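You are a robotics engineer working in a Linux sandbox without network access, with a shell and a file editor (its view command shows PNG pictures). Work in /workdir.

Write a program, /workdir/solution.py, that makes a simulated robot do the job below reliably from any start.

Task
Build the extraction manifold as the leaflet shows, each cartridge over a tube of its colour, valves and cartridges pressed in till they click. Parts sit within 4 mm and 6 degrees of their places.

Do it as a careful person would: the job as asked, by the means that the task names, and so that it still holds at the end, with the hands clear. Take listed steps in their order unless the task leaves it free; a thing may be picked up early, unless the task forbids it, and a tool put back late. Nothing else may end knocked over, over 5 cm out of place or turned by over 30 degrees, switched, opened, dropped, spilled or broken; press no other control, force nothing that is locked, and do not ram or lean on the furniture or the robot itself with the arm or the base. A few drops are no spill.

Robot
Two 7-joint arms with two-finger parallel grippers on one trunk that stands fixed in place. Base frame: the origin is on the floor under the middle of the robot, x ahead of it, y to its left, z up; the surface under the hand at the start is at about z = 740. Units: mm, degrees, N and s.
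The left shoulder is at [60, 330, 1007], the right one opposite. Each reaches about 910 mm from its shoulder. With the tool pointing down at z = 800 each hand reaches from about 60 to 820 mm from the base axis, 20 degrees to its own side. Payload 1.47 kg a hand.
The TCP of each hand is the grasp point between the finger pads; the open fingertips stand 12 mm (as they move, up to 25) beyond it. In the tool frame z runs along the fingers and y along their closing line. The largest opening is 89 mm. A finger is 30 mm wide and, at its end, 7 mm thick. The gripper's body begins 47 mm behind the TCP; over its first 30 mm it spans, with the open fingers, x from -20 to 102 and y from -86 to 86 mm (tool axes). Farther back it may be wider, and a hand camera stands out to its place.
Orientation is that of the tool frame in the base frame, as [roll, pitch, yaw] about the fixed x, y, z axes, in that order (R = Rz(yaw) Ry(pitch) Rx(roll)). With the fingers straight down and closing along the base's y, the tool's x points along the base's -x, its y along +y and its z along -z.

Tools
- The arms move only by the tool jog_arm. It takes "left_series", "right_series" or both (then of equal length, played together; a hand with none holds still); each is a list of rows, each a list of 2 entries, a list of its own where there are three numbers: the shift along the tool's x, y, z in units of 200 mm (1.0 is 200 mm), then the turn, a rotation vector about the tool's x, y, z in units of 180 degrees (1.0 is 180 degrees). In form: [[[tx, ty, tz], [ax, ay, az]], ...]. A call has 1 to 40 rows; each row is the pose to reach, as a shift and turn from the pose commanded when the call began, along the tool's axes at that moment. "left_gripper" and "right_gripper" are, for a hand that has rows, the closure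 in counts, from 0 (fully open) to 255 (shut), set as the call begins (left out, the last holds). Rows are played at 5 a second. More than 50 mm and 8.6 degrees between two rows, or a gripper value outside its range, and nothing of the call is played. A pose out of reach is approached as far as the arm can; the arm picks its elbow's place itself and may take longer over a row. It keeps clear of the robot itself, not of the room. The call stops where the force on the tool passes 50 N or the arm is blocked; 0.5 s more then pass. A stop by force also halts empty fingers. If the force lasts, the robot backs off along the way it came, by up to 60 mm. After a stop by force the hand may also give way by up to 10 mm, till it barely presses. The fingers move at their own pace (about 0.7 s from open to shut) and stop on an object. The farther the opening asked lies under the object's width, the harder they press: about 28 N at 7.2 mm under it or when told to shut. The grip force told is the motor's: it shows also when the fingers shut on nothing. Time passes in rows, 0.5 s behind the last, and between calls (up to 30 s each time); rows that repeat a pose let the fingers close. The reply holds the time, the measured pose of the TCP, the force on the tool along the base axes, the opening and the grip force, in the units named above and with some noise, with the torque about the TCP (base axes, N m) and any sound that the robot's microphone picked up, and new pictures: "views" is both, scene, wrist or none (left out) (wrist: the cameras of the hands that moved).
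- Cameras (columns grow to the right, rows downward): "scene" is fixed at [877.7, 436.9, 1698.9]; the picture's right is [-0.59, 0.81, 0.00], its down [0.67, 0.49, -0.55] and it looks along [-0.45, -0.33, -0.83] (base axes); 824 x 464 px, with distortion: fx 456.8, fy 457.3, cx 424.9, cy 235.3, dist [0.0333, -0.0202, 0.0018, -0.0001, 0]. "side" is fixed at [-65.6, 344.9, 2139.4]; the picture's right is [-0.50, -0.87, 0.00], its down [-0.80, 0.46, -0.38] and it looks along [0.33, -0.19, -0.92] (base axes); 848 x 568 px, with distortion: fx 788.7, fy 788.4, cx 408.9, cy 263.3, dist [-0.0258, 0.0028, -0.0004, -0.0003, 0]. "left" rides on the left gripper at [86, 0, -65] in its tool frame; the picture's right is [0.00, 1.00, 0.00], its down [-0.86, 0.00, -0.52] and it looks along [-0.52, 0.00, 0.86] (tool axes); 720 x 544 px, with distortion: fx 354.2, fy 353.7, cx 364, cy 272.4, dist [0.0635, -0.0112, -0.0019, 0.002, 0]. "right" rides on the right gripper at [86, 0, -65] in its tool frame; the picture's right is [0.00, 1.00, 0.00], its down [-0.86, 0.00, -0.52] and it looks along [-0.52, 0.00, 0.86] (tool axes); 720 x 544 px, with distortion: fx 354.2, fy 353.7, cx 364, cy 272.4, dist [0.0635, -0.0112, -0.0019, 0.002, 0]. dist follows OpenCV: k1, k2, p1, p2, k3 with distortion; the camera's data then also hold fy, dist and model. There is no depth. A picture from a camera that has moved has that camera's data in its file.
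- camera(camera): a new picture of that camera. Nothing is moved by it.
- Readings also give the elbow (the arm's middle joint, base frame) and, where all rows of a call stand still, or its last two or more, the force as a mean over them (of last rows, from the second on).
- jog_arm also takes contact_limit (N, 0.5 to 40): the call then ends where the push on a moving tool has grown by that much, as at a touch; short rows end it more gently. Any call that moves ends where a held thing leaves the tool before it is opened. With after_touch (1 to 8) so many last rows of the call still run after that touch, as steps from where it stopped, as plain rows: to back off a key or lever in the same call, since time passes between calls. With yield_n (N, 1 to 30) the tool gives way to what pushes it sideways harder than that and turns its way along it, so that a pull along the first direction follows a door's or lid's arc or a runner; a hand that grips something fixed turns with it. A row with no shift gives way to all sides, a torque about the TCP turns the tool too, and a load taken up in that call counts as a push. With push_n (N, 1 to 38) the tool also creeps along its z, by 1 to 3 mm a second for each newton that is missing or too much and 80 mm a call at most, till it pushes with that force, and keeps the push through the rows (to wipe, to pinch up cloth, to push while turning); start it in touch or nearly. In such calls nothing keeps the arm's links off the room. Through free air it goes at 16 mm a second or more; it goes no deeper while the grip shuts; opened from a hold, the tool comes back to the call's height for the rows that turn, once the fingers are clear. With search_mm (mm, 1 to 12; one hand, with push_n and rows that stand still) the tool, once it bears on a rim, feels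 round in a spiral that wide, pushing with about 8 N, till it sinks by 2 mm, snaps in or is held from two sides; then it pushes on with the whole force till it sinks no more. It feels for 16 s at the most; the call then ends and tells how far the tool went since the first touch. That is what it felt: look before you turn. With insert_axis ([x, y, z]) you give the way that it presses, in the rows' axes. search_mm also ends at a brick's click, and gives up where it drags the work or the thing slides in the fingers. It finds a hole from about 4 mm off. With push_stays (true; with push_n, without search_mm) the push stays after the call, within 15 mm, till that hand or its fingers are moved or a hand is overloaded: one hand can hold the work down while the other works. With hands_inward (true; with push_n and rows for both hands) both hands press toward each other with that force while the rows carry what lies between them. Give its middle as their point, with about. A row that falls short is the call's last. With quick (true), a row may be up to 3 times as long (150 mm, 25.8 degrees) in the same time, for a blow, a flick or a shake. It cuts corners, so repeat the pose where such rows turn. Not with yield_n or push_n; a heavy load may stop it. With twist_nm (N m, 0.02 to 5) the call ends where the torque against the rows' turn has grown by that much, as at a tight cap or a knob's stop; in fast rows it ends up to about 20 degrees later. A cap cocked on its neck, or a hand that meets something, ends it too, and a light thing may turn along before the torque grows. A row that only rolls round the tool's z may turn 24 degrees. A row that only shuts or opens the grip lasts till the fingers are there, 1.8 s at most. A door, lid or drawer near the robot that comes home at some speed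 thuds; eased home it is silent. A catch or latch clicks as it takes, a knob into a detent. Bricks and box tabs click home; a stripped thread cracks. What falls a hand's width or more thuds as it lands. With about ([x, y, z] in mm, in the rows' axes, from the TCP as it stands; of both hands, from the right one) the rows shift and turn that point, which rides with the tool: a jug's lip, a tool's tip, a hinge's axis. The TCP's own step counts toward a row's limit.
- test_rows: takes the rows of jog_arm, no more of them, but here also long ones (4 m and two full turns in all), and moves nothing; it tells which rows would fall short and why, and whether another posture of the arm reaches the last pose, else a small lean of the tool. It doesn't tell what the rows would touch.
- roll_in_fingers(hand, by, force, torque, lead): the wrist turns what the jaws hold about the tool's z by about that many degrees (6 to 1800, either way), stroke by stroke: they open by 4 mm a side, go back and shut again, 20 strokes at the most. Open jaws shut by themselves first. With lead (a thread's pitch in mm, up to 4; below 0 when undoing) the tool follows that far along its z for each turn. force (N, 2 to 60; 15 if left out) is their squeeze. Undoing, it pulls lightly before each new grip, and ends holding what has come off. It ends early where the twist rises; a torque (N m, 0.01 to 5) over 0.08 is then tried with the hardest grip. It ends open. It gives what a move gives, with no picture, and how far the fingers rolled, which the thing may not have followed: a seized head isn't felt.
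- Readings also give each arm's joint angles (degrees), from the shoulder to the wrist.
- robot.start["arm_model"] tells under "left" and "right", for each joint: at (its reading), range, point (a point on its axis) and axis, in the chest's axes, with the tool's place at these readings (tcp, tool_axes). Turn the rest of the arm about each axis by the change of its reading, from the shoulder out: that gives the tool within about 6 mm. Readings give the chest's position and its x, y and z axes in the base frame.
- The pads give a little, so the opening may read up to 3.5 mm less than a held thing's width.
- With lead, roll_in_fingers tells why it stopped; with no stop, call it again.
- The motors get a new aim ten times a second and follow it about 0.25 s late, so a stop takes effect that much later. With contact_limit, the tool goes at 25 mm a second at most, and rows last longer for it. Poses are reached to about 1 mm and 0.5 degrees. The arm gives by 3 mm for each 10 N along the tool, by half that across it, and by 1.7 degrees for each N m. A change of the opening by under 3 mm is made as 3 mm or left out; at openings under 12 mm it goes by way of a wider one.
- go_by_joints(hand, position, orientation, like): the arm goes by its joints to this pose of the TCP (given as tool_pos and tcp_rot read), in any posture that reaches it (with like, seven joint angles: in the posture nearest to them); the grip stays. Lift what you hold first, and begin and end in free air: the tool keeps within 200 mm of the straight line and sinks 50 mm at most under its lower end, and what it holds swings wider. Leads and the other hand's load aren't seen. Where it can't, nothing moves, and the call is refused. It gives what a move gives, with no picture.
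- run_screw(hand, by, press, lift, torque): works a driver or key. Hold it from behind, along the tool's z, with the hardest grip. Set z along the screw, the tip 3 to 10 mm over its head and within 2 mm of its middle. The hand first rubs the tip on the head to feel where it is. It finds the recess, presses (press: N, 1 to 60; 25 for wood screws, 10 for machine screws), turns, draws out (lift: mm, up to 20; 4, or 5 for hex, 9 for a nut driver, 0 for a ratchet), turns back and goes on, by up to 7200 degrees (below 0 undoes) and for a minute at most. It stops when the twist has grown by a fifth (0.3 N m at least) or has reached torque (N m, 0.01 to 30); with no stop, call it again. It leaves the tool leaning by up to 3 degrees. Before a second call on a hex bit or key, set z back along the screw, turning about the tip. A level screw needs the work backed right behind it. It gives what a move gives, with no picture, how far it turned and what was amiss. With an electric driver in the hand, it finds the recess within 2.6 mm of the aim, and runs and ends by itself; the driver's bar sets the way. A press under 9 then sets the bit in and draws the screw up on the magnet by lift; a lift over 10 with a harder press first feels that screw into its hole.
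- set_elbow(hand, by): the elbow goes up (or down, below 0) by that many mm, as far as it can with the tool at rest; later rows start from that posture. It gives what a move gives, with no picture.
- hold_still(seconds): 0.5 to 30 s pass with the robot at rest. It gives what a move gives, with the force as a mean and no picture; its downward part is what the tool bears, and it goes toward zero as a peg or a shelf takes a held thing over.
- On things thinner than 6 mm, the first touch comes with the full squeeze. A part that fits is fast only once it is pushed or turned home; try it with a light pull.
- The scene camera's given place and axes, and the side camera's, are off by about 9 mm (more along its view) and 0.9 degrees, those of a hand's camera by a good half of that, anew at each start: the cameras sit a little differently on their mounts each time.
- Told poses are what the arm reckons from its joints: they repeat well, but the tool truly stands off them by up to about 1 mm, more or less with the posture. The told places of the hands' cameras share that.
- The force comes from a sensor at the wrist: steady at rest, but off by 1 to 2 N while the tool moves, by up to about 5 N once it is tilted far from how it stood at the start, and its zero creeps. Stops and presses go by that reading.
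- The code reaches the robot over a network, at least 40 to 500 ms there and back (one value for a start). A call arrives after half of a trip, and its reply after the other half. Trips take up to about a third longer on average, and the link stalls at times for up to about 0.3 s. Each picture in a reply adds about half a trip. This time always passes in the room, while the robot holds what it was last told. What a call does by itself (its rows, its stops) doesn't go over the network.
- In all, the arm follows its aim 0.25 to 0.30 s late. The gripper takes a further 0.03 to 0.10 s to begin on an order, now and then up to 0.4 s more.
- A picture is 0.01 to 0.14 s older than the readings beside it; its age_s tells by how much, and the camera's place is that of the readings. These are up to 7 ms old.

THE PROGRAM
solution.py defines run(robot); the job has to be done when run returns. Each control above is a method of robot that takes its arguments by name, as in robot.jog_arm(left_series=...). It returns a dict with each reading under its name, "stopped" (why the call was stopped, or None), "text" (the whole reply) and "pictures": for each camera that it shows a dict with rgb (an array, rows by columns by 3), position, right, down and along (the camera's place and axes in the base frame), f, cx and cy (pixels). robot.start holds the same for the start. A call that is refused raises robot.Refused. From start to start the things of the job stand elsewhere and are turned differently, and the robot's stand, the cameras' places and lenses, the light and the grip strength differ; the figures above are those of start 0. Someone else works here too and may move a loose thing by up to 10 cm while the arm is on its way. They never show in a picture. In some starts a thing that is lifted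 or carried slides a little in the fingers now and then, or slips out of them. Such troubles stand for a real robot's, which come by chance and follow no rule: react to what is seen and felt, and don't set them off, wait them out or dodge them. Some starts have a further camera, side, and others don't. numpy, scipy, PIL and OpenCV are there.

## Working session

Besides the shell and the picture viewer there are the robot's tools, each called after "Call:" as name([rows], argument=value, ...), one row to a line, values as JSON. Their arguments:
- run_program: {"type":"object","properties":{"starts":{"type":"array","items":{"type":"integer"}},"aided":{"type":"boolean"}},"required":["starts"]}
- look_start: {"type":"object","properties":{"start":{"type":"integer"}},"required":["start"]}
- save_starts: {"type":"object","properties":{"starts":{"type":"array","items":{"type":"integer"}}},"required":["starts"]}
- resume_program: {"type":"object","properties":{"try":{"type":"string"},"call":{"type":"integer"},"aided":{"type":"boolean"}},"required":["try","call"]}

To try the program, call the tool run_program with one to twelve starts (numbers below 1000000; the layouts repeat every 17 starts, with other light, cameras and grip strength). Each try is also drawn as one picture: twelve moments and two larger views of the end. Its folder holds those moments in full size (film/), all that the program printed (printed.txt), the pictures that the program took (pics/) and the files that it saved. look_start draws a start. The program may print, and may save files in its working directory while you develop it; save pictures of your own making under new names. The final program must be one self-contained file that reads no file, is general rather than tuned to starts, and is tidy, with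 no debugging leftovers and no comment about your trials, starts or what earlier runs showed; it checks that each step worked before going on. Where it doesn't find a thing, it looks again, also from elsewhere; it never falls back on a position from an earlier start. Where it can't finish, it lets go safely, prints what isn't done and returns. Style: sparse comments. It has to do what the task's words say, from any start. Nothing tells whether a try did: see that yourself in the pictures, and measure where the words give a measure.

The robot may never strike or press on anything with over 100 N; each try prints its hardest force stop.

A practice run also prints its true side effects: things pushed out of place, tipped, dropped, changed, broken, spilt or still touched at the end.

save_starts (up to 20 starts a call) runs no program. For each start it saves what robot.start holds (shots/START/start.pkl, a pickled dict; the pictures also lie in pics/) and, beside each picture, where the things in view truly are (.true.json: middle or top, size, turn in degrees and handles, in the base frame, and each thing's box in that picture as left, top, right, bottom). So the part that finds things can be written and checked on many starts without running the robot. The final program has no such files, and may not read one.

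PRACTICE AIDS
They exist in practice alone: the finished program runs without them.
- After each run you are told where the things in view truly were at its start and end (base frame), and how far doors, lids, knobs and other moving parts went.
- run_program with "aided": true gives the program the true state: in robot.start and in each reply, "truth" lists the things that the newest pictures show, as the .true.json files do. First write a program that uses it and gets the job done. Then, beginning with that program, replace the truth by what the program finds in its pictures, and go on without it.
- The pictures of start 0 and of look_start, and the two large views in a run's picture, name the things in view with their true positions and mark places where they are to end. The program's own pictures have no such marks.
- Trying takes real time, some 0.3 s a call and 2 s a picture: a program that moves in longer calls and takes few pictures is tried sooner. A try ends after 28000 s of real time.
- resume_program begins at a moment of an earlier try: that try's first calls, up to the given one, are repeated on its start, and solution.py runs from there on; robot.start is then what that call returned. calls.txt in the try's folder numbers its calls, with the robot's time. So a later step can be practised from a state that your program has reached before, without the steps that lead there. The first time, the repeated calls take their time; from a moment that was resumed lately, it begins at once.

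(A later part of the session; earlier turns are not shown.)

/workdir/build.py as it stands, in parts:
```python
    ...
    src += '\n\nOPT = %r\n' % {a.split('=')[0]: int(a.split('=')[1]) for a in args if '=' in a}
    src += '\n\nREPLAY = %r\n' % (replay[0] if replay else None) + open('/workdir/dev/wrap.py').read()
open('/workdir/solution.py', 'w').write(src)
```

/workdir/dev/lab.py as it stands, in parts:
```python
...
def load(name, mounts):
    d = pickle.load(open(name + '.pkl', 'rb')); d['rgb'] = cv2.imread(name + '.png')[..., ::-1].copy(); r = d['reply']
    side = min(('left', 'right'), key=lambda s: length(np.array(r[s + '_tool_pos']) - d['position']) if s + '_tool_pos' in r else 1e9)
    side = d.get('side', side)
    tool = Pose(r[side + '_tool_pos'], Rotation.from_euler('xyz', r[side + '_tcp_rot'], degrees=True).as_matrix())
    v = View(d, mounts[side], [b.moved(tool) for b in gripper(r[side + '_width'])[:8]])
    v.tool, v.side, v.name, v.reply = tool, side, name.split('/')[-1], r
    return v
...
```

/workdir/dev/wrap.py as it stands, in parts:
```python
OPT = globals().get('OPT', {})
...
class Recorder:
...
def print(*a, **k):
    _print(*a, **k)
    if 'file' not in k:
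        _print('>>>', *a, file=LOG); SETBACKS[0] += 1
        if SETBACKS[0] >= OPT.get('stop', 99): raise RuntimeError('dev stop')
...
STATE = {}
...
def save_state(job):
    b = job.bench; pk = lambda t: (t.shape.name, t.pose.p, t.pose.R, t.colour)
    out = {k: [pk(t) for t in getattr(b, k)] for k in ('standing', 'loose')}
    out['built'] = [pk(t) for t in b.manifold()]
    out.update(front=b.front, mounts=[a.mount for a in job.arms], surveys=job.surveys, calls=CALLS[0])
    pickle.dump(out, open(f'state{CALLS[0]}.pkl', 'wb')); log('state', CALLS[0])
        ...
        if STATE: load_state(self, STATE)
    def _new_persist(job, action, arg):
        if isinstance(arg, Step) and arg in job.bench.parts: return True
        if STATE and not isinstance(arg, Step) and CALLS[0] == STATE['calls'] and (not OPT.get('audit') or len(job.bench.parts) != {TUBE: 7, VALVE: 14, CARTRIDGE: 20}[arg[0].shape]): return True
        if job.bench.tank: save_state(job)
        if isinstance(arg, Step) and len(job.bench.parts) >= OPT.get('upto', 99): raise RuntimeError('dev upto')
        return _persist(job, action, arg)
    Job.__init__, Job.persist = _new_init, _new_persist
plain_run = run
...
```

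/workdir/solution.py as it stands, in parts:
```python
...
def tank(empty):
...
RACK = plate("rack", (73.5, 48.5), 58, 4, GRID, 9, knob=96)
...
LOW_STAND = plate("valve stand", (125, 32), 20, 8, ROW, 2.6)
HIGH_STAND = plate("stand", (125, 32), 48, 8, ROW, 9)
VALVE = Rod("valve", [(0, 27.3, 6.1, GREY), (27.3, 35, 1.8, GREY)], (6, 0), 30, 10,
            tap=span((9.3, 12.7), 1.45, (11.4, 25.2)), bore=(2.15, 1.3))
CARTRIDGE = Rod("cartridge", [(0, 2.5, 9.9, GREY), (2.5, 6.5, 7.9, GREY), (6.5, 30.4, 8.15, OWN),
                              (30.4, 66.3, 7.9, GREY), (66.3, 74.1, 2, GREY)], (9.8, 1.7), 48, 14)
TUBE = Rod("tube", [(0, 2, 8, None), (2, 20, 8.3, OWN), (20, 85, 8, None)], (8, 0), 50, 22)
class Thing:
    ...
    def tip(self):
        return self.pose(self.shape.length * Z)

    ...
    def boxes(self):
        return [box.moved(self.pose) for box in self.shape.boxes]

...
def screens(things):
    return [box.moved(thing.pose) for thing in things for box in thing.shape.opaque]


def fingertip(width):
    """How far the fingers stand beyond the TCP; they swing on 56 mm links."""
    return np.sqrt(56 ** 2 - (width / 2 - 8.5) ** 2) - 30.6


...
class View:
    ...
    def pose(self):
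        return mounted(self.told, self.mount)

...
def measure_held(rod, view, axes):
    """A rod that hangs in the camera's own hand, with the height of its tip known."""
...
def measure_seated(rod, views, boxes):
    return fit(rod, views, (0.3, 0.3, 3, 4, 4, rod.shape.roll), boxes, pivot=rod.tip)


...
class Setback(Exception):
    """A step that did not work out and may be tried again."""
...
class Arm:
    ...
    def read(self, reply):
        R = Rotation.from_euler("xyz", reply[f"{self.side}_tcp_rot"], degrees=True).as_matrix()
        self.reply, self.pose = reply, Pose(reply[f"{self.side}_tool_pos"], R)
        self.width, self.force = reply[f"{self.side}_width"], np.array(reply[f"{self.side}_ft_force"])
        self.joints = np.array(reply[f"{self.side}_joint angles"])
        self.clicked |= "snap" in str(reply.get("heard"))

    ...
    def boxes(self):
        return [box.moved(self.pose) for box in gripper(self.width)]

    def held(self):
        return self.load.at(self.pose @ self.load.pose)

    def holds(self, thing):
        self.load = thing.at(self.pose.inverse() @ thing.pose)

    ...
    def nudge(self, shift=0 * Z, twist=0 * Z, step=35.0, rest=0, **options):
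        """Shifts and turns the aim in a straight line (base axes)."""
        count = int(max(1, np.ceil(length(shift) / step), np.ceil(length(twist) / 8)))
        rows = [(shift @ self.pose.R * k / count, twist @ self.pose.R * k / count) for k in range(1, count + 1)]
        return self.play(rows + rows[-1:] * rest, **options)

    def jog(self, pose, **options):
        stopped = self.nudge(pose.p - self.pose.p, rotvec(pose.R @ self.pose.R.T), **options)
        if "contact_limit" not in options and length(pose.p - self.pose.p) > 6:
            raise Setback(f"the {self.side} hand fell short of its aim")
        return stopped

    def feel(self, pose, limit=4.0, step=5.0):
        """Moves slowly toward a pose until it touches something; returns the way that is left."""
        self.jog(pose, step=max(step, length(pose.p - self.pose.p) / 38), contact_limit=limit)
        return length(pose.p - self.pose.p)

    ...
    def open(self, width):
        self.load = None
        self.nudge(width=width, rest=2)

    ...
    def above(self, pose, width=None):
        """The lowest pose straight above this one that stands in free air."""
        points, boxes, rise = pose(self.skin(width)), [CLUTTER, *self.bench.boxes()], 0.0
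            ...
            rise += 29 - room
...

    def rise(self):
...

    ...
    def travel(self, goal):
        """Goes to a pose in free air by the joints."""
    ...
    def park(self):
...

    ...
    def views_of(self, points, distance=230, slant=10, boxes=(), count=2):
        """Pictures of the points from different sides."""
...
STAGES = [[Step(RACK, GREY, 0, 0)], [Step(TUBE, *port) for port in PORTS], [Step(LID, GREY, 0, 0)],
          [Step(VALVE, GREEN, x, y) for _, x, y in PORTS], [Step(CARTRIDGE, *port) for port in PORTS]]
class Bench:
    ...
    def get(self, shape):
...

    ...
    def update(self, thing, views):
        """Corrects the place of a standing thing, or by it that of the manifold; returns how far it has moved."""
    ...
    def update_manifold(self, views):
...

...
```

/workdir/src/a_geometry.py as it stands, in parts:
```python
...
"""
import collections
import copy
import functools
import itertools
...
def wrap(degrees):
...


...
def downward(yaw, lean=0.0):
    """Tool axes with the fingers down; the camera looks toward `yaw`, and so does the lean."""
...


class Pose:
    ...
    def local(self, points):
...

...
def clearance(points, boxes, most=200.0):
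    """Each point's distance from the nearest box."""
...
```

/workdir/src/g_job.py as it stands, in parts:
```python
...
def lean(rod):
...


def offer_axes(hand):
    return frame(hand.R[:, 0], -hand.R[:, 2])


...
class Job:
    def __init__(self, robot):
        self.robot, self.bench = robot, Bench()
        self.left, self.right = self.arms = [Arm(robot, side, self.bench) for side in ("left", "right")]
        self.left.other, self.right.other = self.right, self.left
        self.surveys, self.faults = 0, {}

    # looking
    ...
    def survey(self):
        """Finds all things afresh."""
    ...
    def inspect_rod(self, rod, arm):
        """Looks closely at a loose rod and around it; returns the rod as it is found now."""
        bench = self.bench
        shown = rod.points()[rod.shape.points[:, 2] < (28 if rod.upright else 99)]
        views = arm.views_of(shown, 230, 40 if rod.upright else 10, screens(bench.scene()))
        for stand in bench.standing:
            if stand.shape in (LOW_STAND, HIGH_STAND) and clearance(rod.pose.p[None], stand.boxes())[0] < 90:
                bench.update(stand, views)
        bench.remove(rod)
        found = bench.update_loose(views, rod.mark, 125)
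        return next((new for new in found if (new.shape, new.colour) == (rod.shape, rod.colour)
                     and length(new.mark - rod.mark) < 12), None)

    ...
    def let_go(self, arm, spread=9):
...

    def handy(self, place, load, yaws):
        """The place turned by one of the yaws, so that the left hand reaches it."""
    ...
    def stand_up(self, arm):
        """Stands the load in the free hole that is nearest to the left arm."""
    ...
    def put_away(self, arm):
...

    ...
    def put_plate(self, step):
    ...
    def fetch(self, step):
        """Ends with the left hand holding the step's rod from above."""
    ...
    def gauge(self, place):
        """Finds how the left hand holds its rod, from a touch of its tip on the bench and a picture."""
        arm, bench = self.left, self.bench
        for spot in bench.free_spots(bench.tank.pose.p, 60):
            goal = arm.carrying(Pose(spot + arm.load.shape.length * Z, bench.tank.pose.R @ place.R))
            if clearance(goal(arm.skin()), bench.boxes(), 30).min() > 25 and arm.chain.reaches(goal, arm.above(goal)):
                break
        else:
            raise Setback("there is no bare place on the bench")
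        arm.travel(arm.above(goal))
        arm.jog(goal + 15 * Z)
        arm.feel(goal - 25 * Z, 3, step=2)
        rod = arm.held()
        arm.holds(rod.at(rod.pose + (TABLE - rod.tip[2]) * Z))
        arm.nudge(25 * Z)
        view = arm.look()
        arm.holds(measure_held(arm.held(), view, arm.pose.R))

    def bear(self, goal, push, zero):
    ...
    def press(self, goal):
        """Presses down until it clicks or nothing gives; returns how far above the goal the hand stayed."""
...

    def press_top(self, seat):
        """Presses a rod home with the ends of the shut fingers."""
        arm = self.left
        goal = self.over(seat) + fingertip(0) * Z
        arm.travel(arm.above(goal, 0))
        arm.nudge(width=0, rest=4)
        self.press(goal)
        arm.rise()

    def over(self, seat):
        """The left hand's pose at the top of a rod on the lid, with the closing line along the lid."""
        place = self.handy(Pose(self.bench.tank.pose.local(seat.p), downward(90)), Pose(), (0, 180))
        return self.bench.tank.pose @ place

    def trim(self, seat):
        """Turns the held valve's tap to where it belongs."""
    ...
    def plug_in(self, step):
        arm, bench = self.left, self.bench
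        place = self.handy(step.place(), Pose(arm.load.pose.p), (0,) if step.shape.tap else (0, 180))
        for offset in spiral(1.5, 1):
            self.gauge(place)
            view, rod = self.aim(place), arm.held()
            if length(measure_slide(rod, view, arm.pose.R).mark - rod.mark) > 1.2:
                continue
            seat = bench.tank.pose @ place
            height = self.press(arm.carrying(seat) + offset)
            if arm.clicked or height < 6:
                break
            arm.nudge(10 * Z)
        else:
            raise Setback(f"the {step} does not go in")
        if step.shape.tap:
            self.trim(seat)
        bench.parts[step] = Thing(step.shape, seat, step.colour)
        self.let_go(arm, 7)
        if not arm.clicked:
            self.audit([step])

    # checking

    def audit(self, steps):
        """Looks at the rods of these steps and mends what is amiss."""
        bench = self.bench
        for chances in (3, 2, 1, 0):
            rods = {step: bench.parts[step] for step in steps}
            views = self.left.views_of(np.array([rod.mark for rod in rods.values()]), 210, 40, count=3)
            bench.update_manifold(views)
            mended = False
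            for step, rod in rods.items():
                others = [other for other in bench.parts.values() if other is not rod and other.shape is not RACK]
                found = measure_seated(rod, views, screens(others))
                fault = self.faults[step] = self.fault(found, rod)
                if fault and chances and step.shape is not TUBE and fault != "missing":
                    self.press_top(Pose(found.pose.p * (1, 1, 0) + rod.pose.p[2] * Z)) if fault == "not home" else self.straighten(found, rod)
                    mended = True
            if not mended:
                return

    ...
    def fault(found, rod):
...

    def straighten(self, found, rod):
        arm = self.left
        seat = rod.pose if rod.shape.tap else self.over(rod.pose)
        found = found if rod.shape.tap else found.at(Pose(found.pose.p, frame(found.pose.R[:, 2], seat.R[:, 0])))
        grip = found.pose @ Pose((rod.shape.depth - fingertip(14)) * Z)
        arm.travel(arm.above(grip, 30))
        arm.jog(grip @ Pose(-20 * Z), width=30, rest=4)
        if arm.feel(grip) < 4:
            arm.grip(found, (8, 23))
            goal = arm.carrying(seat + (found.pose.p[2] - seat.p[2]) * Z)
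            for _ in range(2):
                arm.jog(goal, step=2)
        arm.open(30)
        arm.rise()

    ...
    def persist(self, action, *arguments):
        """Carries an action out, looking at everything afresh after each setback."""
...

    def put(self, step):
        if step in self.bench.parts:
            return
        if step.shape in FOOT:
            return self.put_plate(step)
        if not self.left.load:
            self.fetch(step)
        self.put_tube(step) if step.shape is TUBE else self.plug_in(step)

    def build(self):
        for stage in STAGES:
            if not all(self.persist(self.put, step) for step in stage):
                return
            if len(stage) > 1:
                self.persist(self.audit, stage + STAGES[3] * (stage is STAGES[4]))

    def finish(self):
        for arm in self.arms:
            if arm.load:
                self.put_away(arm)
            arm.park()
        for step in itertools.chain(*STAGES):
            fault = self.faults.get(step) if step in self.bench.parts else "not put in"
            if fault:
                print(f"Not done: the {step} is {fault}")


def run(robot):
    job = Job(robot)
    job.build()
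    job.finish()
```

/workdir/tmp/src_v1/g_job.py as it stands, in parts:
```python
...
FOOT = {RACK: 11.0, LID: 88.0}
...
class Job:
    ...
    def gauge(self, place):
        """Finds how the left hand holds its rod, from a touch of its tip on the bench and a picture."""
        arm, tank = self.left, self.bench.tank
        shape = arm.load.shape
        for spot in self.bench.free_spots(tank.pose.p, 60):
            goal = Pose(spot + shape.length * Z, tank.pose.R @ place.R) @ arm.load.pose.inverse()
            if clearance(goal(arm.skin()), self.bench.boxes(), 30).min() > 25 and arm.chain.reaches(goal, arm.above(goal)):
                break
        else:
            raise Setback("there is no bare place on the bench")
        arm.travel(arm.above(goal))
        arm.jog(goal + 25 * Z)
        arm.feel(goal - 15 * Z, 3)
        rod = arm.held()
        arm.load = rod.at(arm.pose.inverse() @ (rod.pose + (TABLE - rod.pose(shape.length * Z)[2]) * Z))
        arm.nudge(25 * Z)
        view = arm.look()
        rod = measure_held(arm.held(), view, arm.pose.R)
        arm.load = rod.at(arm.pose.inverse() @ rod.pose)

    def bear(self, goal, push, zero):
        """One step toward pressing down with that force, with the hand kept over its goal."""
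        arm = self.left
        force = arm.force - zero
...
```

View /workdir/tmp/m.png

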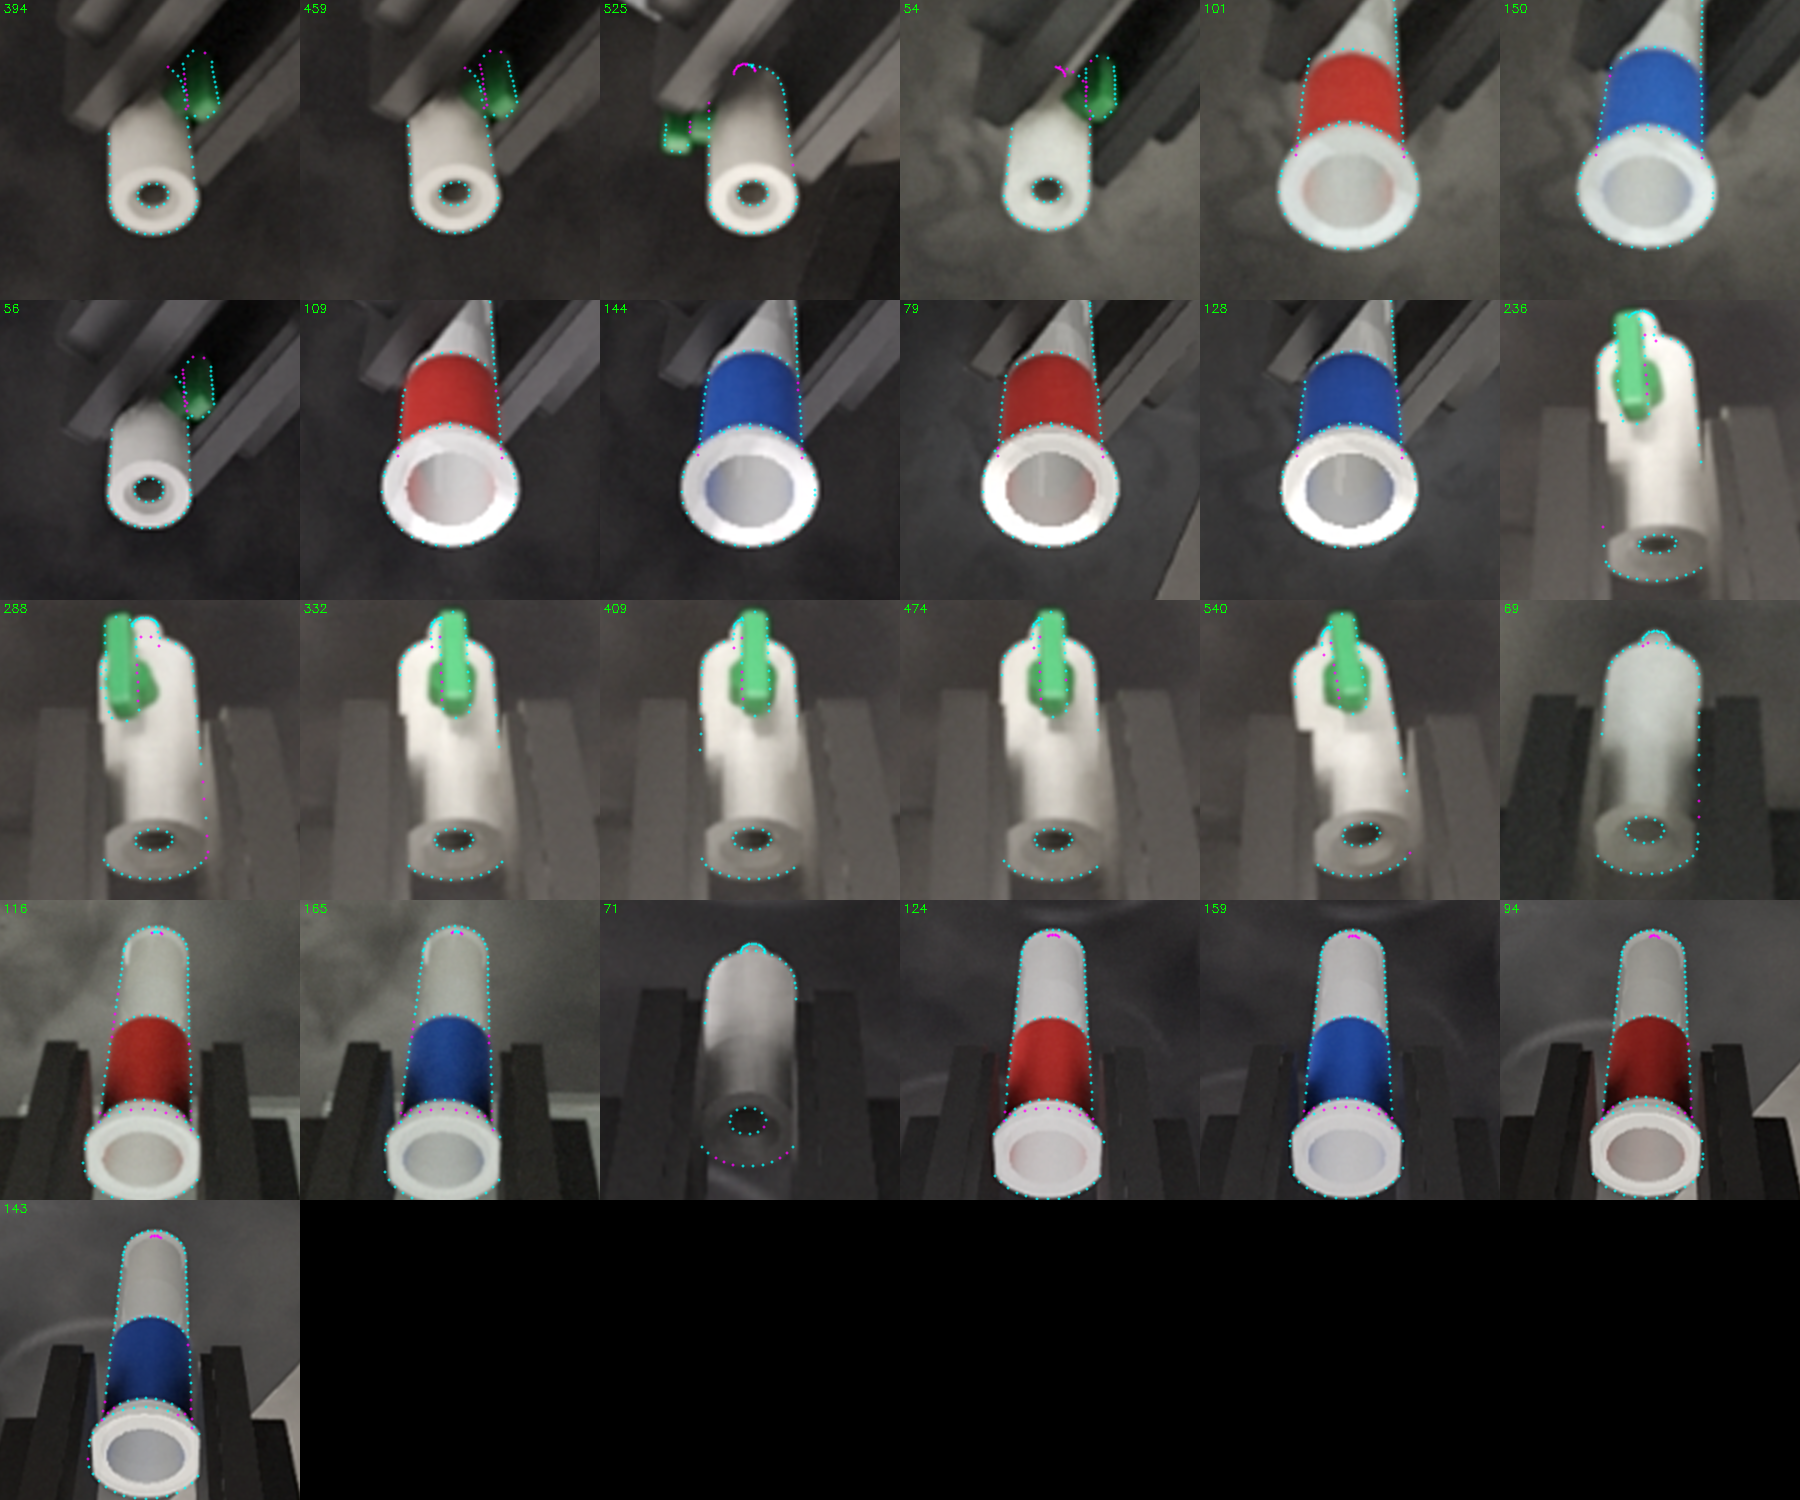

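```bash
cd /workdir && python3 - <<'EOF'
s=open('src/g_job.py').read()
s=s.replace('''        self.surveys, self.faults = 0, {}
''','''        self.surveys, self.faults, self.unclicked = 0, {}, set()
''')
s=s.replace('''            if stand.shape in (LOW_STAND, HIGH_STAND) and clearance(rod.pose.p[None], stand.boxes())[0] < 90:
                bench.update(stand, views)
''','''            if stand.shape in (LOW_STAND, HIGH_STAND) and clearance(rod.pose.p[None], stand.boxes())[0] < 60:
                with contextlib.suppress(Setback):
                    bench.update(stand, views)
''')
s=s.replace('''        arm.jog(goal + 15 * Z)
        arm.feel(goal - 25 * Z, 3, step=2)
''','''        arm.jog(goal + 25 * Z)
        arm.feel(goal - 25 * Z, 3, step=2)
''')
s=s.replace('''        arm.holds(measure_held(arm.held(), view, arm.pose.R))
''','''        rod = measure_held(arm.held(), view, arm.pose.R)
        arm.holds(rod)
        if rod.support < 0.35 or (rod.shape.tap and arm.load.pose.R[0, 0] < 0.5):
            self.stand_up(arm)
            raise Setback(f"the left hand did not hold the {rod} as it should")
''')
a=s.index('    def press_top('); b=s.index('    def over(')
s=s[:a]+'''    def press_top(self, top):
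        """Presses a rod home with the ends of the shut fingers; tells whether it clicked."""
        arm = self.left
        goal = self.over(top) + fingertip(0) * Z
        arm.travel(arm.above(goal, 0))
        arm.nudge(width=0, rest=4)
        self.press(goal)
        arm.rise()
        return arm.clicked

'''+s[b:]
s=s.replace('''    def over(self, seat):
        """The left hand's pose at the top of a rod on the lid, with the closing line along the lid."""
        place = self.handy(Pose(self.bench.tank.pose.local(seat.p), downward(90)), Pose(), (0, 180))''','''    def over(self, top):
        """The left hand's pose at the top of a rod on the lid, with the closing line along the lid."""
        place = self.handy(Pose(self.bench.tank.pose.local(top), downward(90)), Pose(), (0, 180))''')
s=s.replace("self.over(rod.pose)","self.over(rod.pose.p)")
s=s.replace('''        if step.shape.tap:
            self.trim(seat)
        bench.parts[step] = Thing(step.shape, seat, step.colour)
        self.let_go(arm, 7)
        if not arm.clicked:
            self.audit([step])
''','''        bench.parts[step] = Thing(step.shape, seat, step.colour)
        if not arm.clicked:
            self.unclicked.add(step)
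        if step.shape.tap:
            self.trim(seat)
        self.let_go(arm, 7)
''')
a=s.index('    def audit('); b=s.index('    def straighten(')
s=s[:a]+'''    def check(self, steps):
        """Looks at the rods of these steps and notes their faults; returns them as they are found."""
        bench, found = self.bench, {}
        views = self.left.views_of(np.array([bench.parts[step].mark for step in steps]), 210, 40, count=3)
        bench.update_manifold(views)
        for step in steps:
            rod = bench.parts[step]
            others = [other for other in bench.parts.values() if other is not rod and other.shape is not RACK]
            found[step] = measure_seated(rod, views, screens(others))
            self.faults[step] = fault(found[step], rod, step not in self.unclicked)
        return found

    def audit(self, steps):
        """Mends what is amiss with the rods of these steps, or takes a step back if its rod lies elsewhere."""
        bench, found = self.bench, self.check(steps)
        for _ in range(3):
            flawed = [step for step in steps if self.faults[step] not in (None, "missing") and step.shape is not TUBE]
            if not flawed:
                break
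            for step in flawed:
                rod = bench.parts[step]
                if self.faults[step] != "not home":
                    self.straighten(found[step], rod)
                elif self.press_top(np.r_[found[step].pose.p[:2], rod.pose.p[2]]):
                    self.unclicked.discard(step)
            found = self.check(steps)
        missing = [step for step in steps if self.faults[step] == "missing"]
        if missing:
            self.survey()
        for step in filter(self.choose, missing):
            del bench.parts[step]

'''+s[b:]
s=s.replace('''def offer_axes(hand):''','''def fault(found, rod, clicked):
    if found.support < 0.25:
        return "missing"
    if lean(found) > 3.5 and rod.shape is not TUBE:
        return "leaning"
    if found.tip[2] > rod.tip[2] + 3.5 or not clicked:
        return "not home"
    if rod.shape.tap and abs(wrap(found.pose.yaw - rod.pose.yaw)) > 3.5:
        return "turned"
    return None


def offer_axes(hand):''')
a=s.index('    def put(self, step):')
s=s[:a]+'''    def put(self, step):
        if step in self.bench.parts:
            return
        if step.shape in FOOT:
            self.put_plate(step)
            return
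        if not self.left.load:
            self.fetch(step)
        (self.put_tube if step.shape is TUBE else self.plug_in)(step)

    def build(self):
        for stage in STAGES:
            for _ in range(3):
                if not all(self.persist(self.put, step) for step in stage):
                    return
                if len(stage) > 1:
                    self.persist(self.audit, stage)
                if all(step in self.bench.parts for step in stage):
                    break
            else:
                return
        self.persist(self.check, STAGES[3])

    def clear(self):
        for arm in self.arms:
            if arm.load:
                self.put_away(arm)
            arm.park()

    def report(self):
        for step in itertools.chain(*STAGES):
            flaw = self.faults.get(step) if step in self.bench.parts else "not put in"
            if flaw:
                print(f"Not done: the {step} is {flaw}")


def run(robot):
    job = Job(robot)
    job.build()
    job.persist(job.clear)
    job.report()
'''
open('src/g_job.py','w').write(s)
s=open('src/a_geometry.py').read().replace('import collections\n','import collections\nimport contextlib\n'); open('src/a_geometry.py','w').write(s)
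s=open('dev/wrap.py').read()
a=s.index('    def _new_persist'); b=s.index('    Job.__init__, Job.persist =')
s=s[:a]+'''    def _new_persist(job, action, *args):
        arg = args[0] if args else None
        if isinstance(arg, Step) and arg in job.bench.parts: return True
        if STATE and isinstance(arg, list) and CALLS[0] == STATE['calls'] and (not OPT.get('audit') or len(job.bench.parts) != {TUBE: 7, VALVE: 14, CARTRIDGE: 20}[arg[0].shape]): return True
        if job.bench.tank: save_state(job)
        if isinstance(arg, Step) and len(job.bench.parts) >= OPT.get('upto', 99): raise RuntimeError('dev upto')
        return _persist(job, action, *args)
'''+s[b:]
open('dev/wrap.py','w').write(s)
EOF
python3 build.py dev stop=14; python3 -m pyflakes solution.py 2>/dev/null | head
```

```text
(no output)
```

Call:
run_program(starts=[1,2,3,4,5,6], aided=true)

```text
start 1: the program ran to its end; ended at 519 s after 235 calls; force stops 0; side effects: none; picture: runs/029_start1/film.png
truly, at the start (base frame, mm): manifold tank middle [456.0, 174.0, 796.0], turned 176.0 degrees; collection rack middle [538.0, 355.0, 788.0], turned -50.0 degrees; manifold lid middle [354.0, 420.0, 770.0], turned -86.0 degrees; red collection tube middle [586.0, -143.0, 787.0], turned 90.0 degrees; yellow collection tube middle [586.0, -23.0, 787.0], turned 90.0 degrees; blue collection tube middle [586.0, -223.0, 787.0], turned 90.0 degrees; red collection tube middle [586.0, -63.0, 787.0], turned 90.0 degrees; yellow collection tube middle [586.0, -183.0, 787.0], turned 90.0 degrees; blue collection tube middle [586.0, -103.0, 787.0], turned 90.0 degrees; slip valve middle [659.0, 237.0, 748.0], turned -130.0 degrees; slip valve middle [291.0, -141.0, 748.0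], turned 146.0 degrees; slip valve middle [433.0, 8.0, 748.0], turned 2.0 degrees; slip valve middle [314.0, -87.0, 748.0], turned 152.0 degrees; slip valve middle [376.0, -249.0, 748.0], turned -91.0 degrees; slip valve middle [324.0, -226.0, 748.0], turned -179.0 degrees; red sorbent cartridge middle [657.0, 53.0, 749.0], turned 78.0 degrees
truly, at the end (base frame, mm): manifold tank middle [456.0, 174.0, 796.0], turned 176.0 degrees; collection rack middle [456.0, 159.0, 799.0], turned 175.0 degrees; manifold lid middle [354.0, 420.0, 770.0], turned -86.0 degrees; red collection tube middle [496.0, 10.0, 798.0], turned 96.0 degrees; yellow collection tube middle [454.0, 135.0, 797.0], turned 30.0 degrees; blue collection tube middle [586.0, -223.0, 787.0], turned 90.0 degrees; red collection tube middle [500.0, 131.0, 797.0], turned 33.0 degrees; yellow collection tube middle [586.0, -183.0, 787.0], turned 90.0 degrees; blue collection tube middle [408.0, 139.0, 797.0], turned 36.0 degrees; slip valve middle [659.0, 237.0, 748.0], turned -130.0 degrees; slip valve middle [291.0, -141.0, 748.0], turned 146.0 degrees; slip valve middle [433.0, 8.0, 748.0], turned 2.0 degrees; slip valve middle [314.0, -87.0, 748.0], turned 152.0 degrees; slip valve middle [376.0, -249.0, 748.0], turned -91.0 degrees; slip valve middle [324.0, -226.0, 748.0], turned -179.0 degrees; red sorbent cartridge middle [657.0, 53.0, 749.0], turned 78.0 degrees
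Setback: the rack does not go in
Setback: the left hand fell short of its aim
Setback: the left hand fell short of its aim
Setback: the left hand fell short of its aim
Setback: the left hand fell short of its aim
Setback: the left hand fell short of its aim
Setback: the left hand fell short of its aim
Setback: the left hand fell short of its aim
Not done: the red tube is not put in
Not done: the yellow tube is not put in
Not done: the blue tube is not put in
Not done: the lid is not put in
Not done: the valve is not put in
Not done: the valve is not put in
 print(f"Not done: the {step} is {flaw}")
    ~~~~~^^^^^^^^^^^^^^^^^^^^^^^^^^^^^^^^^^^
  File "solution.py", line 1821, in print
    if SETBACKS[0] >= OPT.get('stop', 99): raise RuntimeError('dev stop')
                                           ^^^^^^^^^^^^^^^^^^^^^^^^^^^^^^
RuntimeError: dev stop

calls 235 real 688 cpu 73

start 2: the program ran to its end; ended at 615 s after 262 calls; force stops 0; side effects: none; picture: runs/029_start2/film.png
truly, at the start (base frame, mm): manifold tank middle [540.0, 250.0, 796.0], turned 93.0 degrees; collection rack middle [544.0, 433.0, 788.0], turned 174.0 degrees; manifold lid middle [316.0, 296.0, 770.0], turned 169.0 degrees; red collection tube middle [535.0, -52.0, 787.0], turned 90.0 degrees; yellow collection tube middle [535.0, 68.0, 787.0], turned 90.0 degrees; blue collection tube middle [536.0, -132.0, 787.0], turned 90.0 degrees; red collection tube middle [535.0, 28.0, 787.0], turned 90.0 degrees; yellow collection tube middle [536.0, -92.0, 787.0], turned 90.0 degrees; blue collection tube middle [535.0, -12.0, 787.0], turned 90.0 degrees; slip valve middle [260.0, 94.0, 748.0], turned 87.0 degrees; slip valve middle [260.0, -68.0, 745.0], turned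 123.0 degrees; slip valve middle [459.0, -247.0, 748.0], turned -146.0 degrees; slip valve middle [653.0, -147.0, 745.0], turned -98.0 degrees; slip valve middle [613.0, -40.0, 748.0], turned -58.0 degrees; slip valve middle [352.0, -224.0, 745.0], turned 21.0 degrees; red sorbent cartridge middle [605.0, -224.0, 749.0], turned -103.0 degrees
truly, at the end (base frame, mm): manifold tank middle [540.0, 250.0, 796.0], turned 93.0 degrees; collection rack middle [524.0, 249.0, 799.0], turned 93.0 degrees; manifold lid middle [358.0, 146.0, 780.0], turned -20.0 degrees; red collection tube middle [550.0, 204.0, 797.0], turned 133.0 degrees; yellow collection tube middle [499.0, 248.0, 797.0], turned 123.0 degrees; blue collection tube middle [544.0, 296.0, 797.0], turned 138.0 degrees; red collection tube middle [502.0, 201.0, 797.0], turned 127.0 degrees; yellow collection tube middle [547.0, 249.0, 797.0], turned 136.0 degrees; blue collection tube middle [497.0, 293.0, 797.0], turned 130.0 degrees; slip valve middle [245.0, 68.0, 745.0], turned -4.0 degrees; slip valve middle [260.0, -68.0, 745.0], turned 123.0 degrees; slip valve middle [459.0, -247.0, 748.0], turned -146.0 degrees; slip valve middle [653.0, -147.0, 745.0], turned -98.0 degrees; slip valve middle [613.0, -40.0, 748.0], turned -58.0 degrees; slip valve middle [352.0, -224.0, 745.0], turned 21.0 degrees; red sorbent cartridge middle [605.0, -224.0, 749.0], turned -103.0 degrees
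Setback: the tank is not to be seen
Setback: the tank is not to be seen
Setback: the tank is not to be seen
Setback: the tank is not to be seen
Setback: the lid slipped out of the left hand
Setback: the lid is not to be seen
Not done: the lid is not put in
Not done: the valve is not put in
Not done: the valve is not put in
Not done: the valve is not put in
Not done: the valve is not put in
Not done: the valve is not put in
Not done: the valve is not put in
Not done: the red cartridge is not put in
 print(f"Not done: the {step} is {flaw}")
    ~~~~~^^^^^^^^^^^^^^^^^^^^^^^^^^^^^^^^^^^
  File "solution.py", line 1821, in print
    if SETBACKS[0] >= OPT.get('stop', 99): raise RuntimeError('dev stop')
                                           ^^^^^^^^^^^^^^^^^^^^^^^^^^^^^^
RuntimeError: dev stop

calls 262 real 787 cpu 63

start 3: the program ran to its end; ended at 715 s after 254 calls; force stops 0; side effects: none; picture: runs/029_start3/film.png
truly, at the start (base frame, mm): manifold tank middle [391.0, 263.0, 796.0], turned 16.0 degrees; collection rack middle [663.0, 439.0, 788.0], turned 31.0 degrees; manifold lid middle [381.0, 510.0, 770.0], turned 131.0 degrees; red collection tube middle [595.0, -134.0, 787.0], turned 86.0 degrees; yellow collection tube middle [604.0, -14.0, 787.0], turned 86.0 degrees; blue collection tube middle [589.0, -213.0, 787.0], turned 86.0 degrees; red collection tube middle [601.0, -54.0, 787.0], turned 86.0 degrees; yellow collection tube middle [592.0, -174.0, 787.0], turned 86.0 degrees; blue collection tube middle [598.0, -94.0, 787.0], turned 86.0 degrees; slip valve middle [535.0, 245.0, 748.0], turned -64.0 degrees; slip valve middle [622.0, 149.0, 748.0], turned -34.0 degrees; slip valve middle [319.0, -191.0,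 748.0], turned 70.0 degrees; slip valve middle [415.0, -267.0, 745.0], turned 91.0 degrees; slip valve middle [472.0, 96.0, 748.0], turned 76.0 degrees; slip valve middle [300.0, -83.0, 745.0], turned 162.0 degrees; red sorbent cartridge middle [640.0, 237.0, 749.0], turned 142.0 degrees
truly, at the end (base frame, mm): manifold tank middle [391.0, 263.0, 796.0], turned 16.0 degrees; collection rack middle [388.0, 277.0, 799.0], turned 16.0 degrees; manifold lid middle [381.0, 510.0, 770.0], turned 131.0 degrees; red collection tube middle [494.0, 11.0, 798.0], turned 103.0 degrees; yellow collection tube middle [381.0, 300.0, 797.0], turned 44.0 degrees; blue collection tube middle [588.0, -213.0, 787.0], turned 86.0 degrees; red collection tube middle [338.0, 287.0, 797.0], turned 48.0 degrees; yellow collection tube middle [591.0, -174.0, 787.0], turned 86.0 degrees; blue collection tube middle [425.0, 313.0, 798.0], turned 51.0 degrees; slip valve middle [535.0, 245.0, 748.0], turned -64.0 degrees; slip valve middle [622.0, 149.0, 748.0], turned -34.0 degrees; slip valve middle [319.0, -191.0, 748.0], turned 70.0 degrees; slip valve middle [415.0, -267.0, 745.0], turned 91.0 degrees; slip valve middle [472.0, 96.0, 748.0], turned 76.0 degrees; slip valve middle [300.0, -83.0, 745.0], turned 162.0 degrees; red sorbent cartridge middle [640.0, 237.0, 749.0], turned 142.0 degrees
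Setback: no red tube is to be had
Setback: no red tube is to be had
Setback: no red tube is to be had
Setback: no red tube is to be had
Setback: no red tube is to be had
Setback: no red tube is to be had
Not done: the red tube is not put in
Not done: the yellow tube is not put in
Not done: the blue tube is not put in
Not done: the lid is not put in
Not done: the valve is not put in
Not done: the valve is not put in
Not done: the valve is not put in
Not done: the valve is not put in
 print(f"Not done: the {step} is {flaw}")
    ~~~~~^^^^^^^^^^^^^^^^^^^^^^^^^^^^^^^^^^^
  File "solution.py", line 1821, in print
    if SETBACKS[0] >= OPT.get('stop', 99): raise RuntimeError('dev stop')
                                           ^^^^^^^^^^^^^^^^^^^^^^^^^^^^^^
RuntimeError: dev stop

calls 254 real 838 cpu 146

start 4: the program ran to its end; ended at 2360 s after 966 calls; force stops 0; side effects: none; picture: runs/029_start4/film.png
truly, at the start (base frame, mm): manifold tank middle [361.0, 240.0, 796.0], turned 0.0 degrees; collection rack middle [700.0, 494.0, 788.0], turned -47.0 degrees; manifold lid middle [421.0, 490.0, 770.0], turned -123.0 degrees; red collection tube middle [586.0, -34.0, 787.0], turned 89.0 degrees; yellow collection tube middle [589.0, 86.0, 787.0], turned 89.0 degrees; blue collection tube middle [584.0, -114.0, 787.0], turned 89.0 degrees; red collection tube middle [588.0, 46.0, 787.0], turned 89.0 degrees; yellow collection tube middle [585.0, -74.0, 787.0], turned 89.0 degrees; blue collection tube middle [587.0, 6.0, 787.0], turned 89.0 degrees; slip valve middle [367.0, 125.0, 748.0], turned 39.0 degrees; slip valve middle [526.0, 270.0, 748.0], turned -65.0 degrees; slip valve middle [430.0, -40.0, 748.0], turned 171.0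 degrees; slip valve middle [288.0, 101.0, 748.0], turned 18.0 degrees; slip valve middle [430.0, -206.0, 748.0], turned -74.0 degrees; slip valve middle [293.0, -87.0, 748.0], turned 100.0 degrees; red sorbent cartridge middle [505.0, 345.0, 749.0], turned -164.0 degrees
truly, at the end (base frame, mm): manifold tank middle [361.0, 240.0, 796.0], turned 0.0 degrees; collection rack middle [362.0, 256.0, 799.0], turned -180.0 degrees; manifold lid middle [362.0, 254.0, 858.0], turned -180.0 degrees; red collection tube middle [316.0, 233.0, 797.0], turned 34.0 degrees; yellow collection tube middle [362.0, 281.0, 797.0], turned 23.0 degrees; blue collection tube middle [407.0, 232.0, 797.0], turned 40.0 degrees; red collection tube middle [315.0, 280.0, 797.0], turned 27.0 degrees; yellow collection tube middle [362.0, 232.0, 797.0], turned 36.0 degrees; blue collection tube middle [407.0, 281.0, 797.0], turned 31.0 degrees; slip valve middle [316.0, 226.0, 874.0], turned 0.0 degrees; slip valve middle [408.0, 275.0, 875.0], turned 0.0 degrees; slip valve middle [408.0, 227.0, 875.0], turned 0.0 degrees; slip valve middle [316.0, 274.0, 874.0], turned 0.0 degrees; slip valve middle [362.0, 227.0, 877.0], turned -3.0 degrees; slip valve middle [362.0, 275.0, 874.0], turned 1.0 degrees; red sorbent cartridge middle [316.0, 230.0, 921.0], turned -75.0 degrees
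Setback: the lid is not to be seen
Setback: the lid is not to be seen
Setback: the lid is not to be seen
Setback: the left hand did not hold the blue cartridge as it should
Setback: no blue cartridge is to be had
Setback: no blue cartridge is to be had
Not done: the blue cartridge is not put in
calls 966 real 3373 cpu 184

start 5: the program ran to its end; ended at 714 s after 238 calls; force stops 0; side effects: none; picture: runs/029_start5/film.png
truly, at the start (base frame, mm): manifold tank middle [487.0, 300.0, 796.0], turned -104.0 degrees; collection rack middle [643.0, 509.0, 788.0], turned 105.0 degrees; manifold lid middle [466.0, 553.0, 770.0], turned 100.0 degrees; red collection tube middle [697.0, -13.0, 787.0], turned 97.0 degrees; yellow collection tube middle [682.0, 106.0, 787.0], turned 97.0 degrees; blue collection tube middle [706.0, -92.0, 787.0], turned 97.0 degrees; red collection tube middle [687.0, 67.0, 787.0], turned 97.0 degrees; yellow collection tube middle [701.0, -53.0, 787.0], turned 97.0 degrees; blue collection tube middle [692.0, 27.0, 787.0], turned 97.0 degrees; slip valve middle [719.0, 354.0, 748.0], turned -162.0 degrees; slip valve middle [351.0, -87.0, 745.0], turned 61.0 degrees; slip valve middle [683.0, 204.0, 745.0], turned 125.0 degrees; slip valve middle [440.0, 169.0, 745.0], turned -18.0 degrees; slip valve middle [477.0, -101.0, 746.0], turned 6.0 degrees; slip valve middle [479.0, 41.0, 748.0], turned 165.0 degrees; red sorbent cartridge middle [606.0, 109.0, 749.0], turned 85.0 degrees
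truly, at the end (base frame, mm): manifold tank middle [487.0, 300.0, 796.0], turned -104.0 degrees; collection rack middle [502.0, 295.0, 799.0], turned 76.0 degrees; manifold lid middle [466.0, 553.0, 770.0], turned 100.0 degrees; red collection tube middle [697.0, -13.0, 787.0], turned 97.0 degrees; yellow collection tube middle [525.0, 289.0, 797.0], turned 102.0 degrees; blue collection tube middle [706.0, -92.0, 787.0], turned 97.0 degrees; red collection tube middle [536.0, 334.0, 797.0], turned 106.0 degrees; yellow collection tube middle [701.0, -52.0, 787.0], turned 97.0 degrees; blue collection tube middle [514.0, 244.0, 798.0], turned 109.0 degrees; slip valve middle [719.0, 354.0, 748.0], turned -162.0 degrees; slip valve middle [351.0, -87.0, 745.0], turned 61.0 degrees; slip valve middle [683.0, 204.0, 745.0], turned 125.0 degrees; slip valve middle [440.0, 169.0, 745.0], turned -18.0 degrees; slip valve middle [477.0, -101.0, 746.0], turned 6.0 degrees; slip valve middle [479.0, 41.0, 748.0], turned 165.0 degrees; red sorbent cartridge middle [606.0, 109.0, 749.0], turned 85.0 degrees
Setback: the left hand fell short of its aim
Setback: the left hand fell short of its aim
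Setback: the left hand fell short of its aim
Setback: the left hand fell short of its aim
Setback: the left hand fell short of its aim
Setback: no red tube is to be had
Setback: no red tube is to be had
Setback: no red tube is to be had
Setback: no red tube is to be had
Setback: no red tube is to be had
Setback: no red tube is to be had
Not done: the red tube is not put in
Not done: the yellow tube is not put in
Not done: the blue tube is not put in
 print(f"Not done: the {step} is {flaw}")
    ~~~~~^^^^^^^^^^^^^^^^^^^^^^^^^^^^^^^^^^^
  File "solution.py", line 1821, in print
    if SETBACKS[0] >= OPT.get('stop', 99): raise RuntimeError('dev stop')
                                           ^^^^^^^^^^^^^^^^^^^^^^^^^^^^^^
RuntimeError: dev stop

calls 238 real 840 cpu 141

start 6: the program ran to its end; ended at 448 s after 218 calls; force stops 0; side effects: none; picture: runs/029_start6/film.png
truly, at the start (base frame, mm): manifold tank middle [473.0, 214.0, 796.0], turned 89.0 degrees; collection rack middle [643.0, 420.0, 788.0], turned -155.0 degrees; manifold lid middle [442.0, 441.0, 770.0], turned 159.0 degrees; red collection tube middle [670.0, -93.0, 787.0], turned 96.0 degrees; yellow collection tube middle [657.0, 26.0, 787.0], turned 96.0 degrees; blue collection tube middle [679.0, -173.0, 787.0], turned 96.0 degrees; red collection tube middle [661.0, -14.0, 787.0], turned 96.0 degrees; yellow collection tube middle [674.0, -133.0, 787.0], turned 96.0 degrees; blue collection tube middle [665.0, -54.0, 787.0], turned 96.0 degrees; slip valve middle [337.0, 275.0, 748.0], turned -43.0 degrees; slip valve middle [685.0, -290.0, 748.0], turned -64.0 degrees; slip valve middle [349.0, 209.0, 748.0], turned 43.0 degrees; slip valve middle [362.0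, -190.0, 748.0], turned 139.0 degrees; slip valve middle [356.0, -137.0, 745.0], turned 113.0 degrees; slip valve middle [587.0, -260.0, 745.0], turned 1.0 degrees; red sorbent cartridge middle [709.0, 262.0, 749.0], turned 79.0 degrees
truly, at the end (base frame, mm): manifold tank middle [473.0, 214.0, 796.0], turned 89.0 degrees; collection rack middle [633.0, 590.0, 788.0], turned -141.0 degrees; manifold lid middle [442.0, 441.0, 770.0], turned 159.0 degrees; red collection tube middle [670.0, -93.0, 787.0], turned 96.0 degrees; yellow collection tube middle [657.0, 26.0, 787.0], turned 96.0 degrees; blue collection tube middle [679.0, -173.0, 787.0], turned 96.0 degrees; red collection tube middle [661.0, -14.0, 787.0], turned 96.0 degrees; yellow collection tube middle [674.0, -133.0, 787.0], turned 96.0 degrees; blue collection tube middle [665.0, -54.0, 787.0], turned 96.0 degrees; slip valve middle [337.0, 275.0, 748.0], turned -43.0 degrees; slip valve middle [685.0, -290.0, 748.0], turned -64.0 degrees; slip valve middle [349.0, 209.0, 748.0], turned 43.0 degrees; slip valve middle [362.0, -190.0, 748.0], turned 139.0 degrees; slip valve middle [356.0, -137.0, 745.0], turned 113.0 degrees; slip valve middle [587.0, -260.0, 745.0], turned 1.0 degrees; red sorbent cartridge middle [709.0, 262.0, 749.0], turned 79.0 degrees
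Setback: the rack does not go in
Setback: the tank is not to be seen
Setback: the tank is not to be seen
Setback: the tank is not to be seen
Setback: the tank is not to be seen
Setback: the tank is not to be seen
Not done: the rack is not put in
Not done: the red tube is not put in
Not done: the yellow tube is not put in
Not done: the blue tube is not put in
Not done: the red tube is not put in
Not done: the yellow tube is not put in
Not done: the blue tube is not put in
Not done: the lid is not put in
 print(f"Not done: the {step} is {flaw}")
    ~~~~~^^^^^^^^^^^^^^^^^^^^^^^^^^^^^^^^^^^
  File "solution.py", line 1821, in print
    if SETBACKS[0] >= OPT.get('stop', 99): raise RuntimeError('dev stop')
                                           ^^^^^^^^^^^^^^^^^^^^^^^^^^^^^^
RuntimeError: dev stop

calls 218 real 574 cpu 33
```

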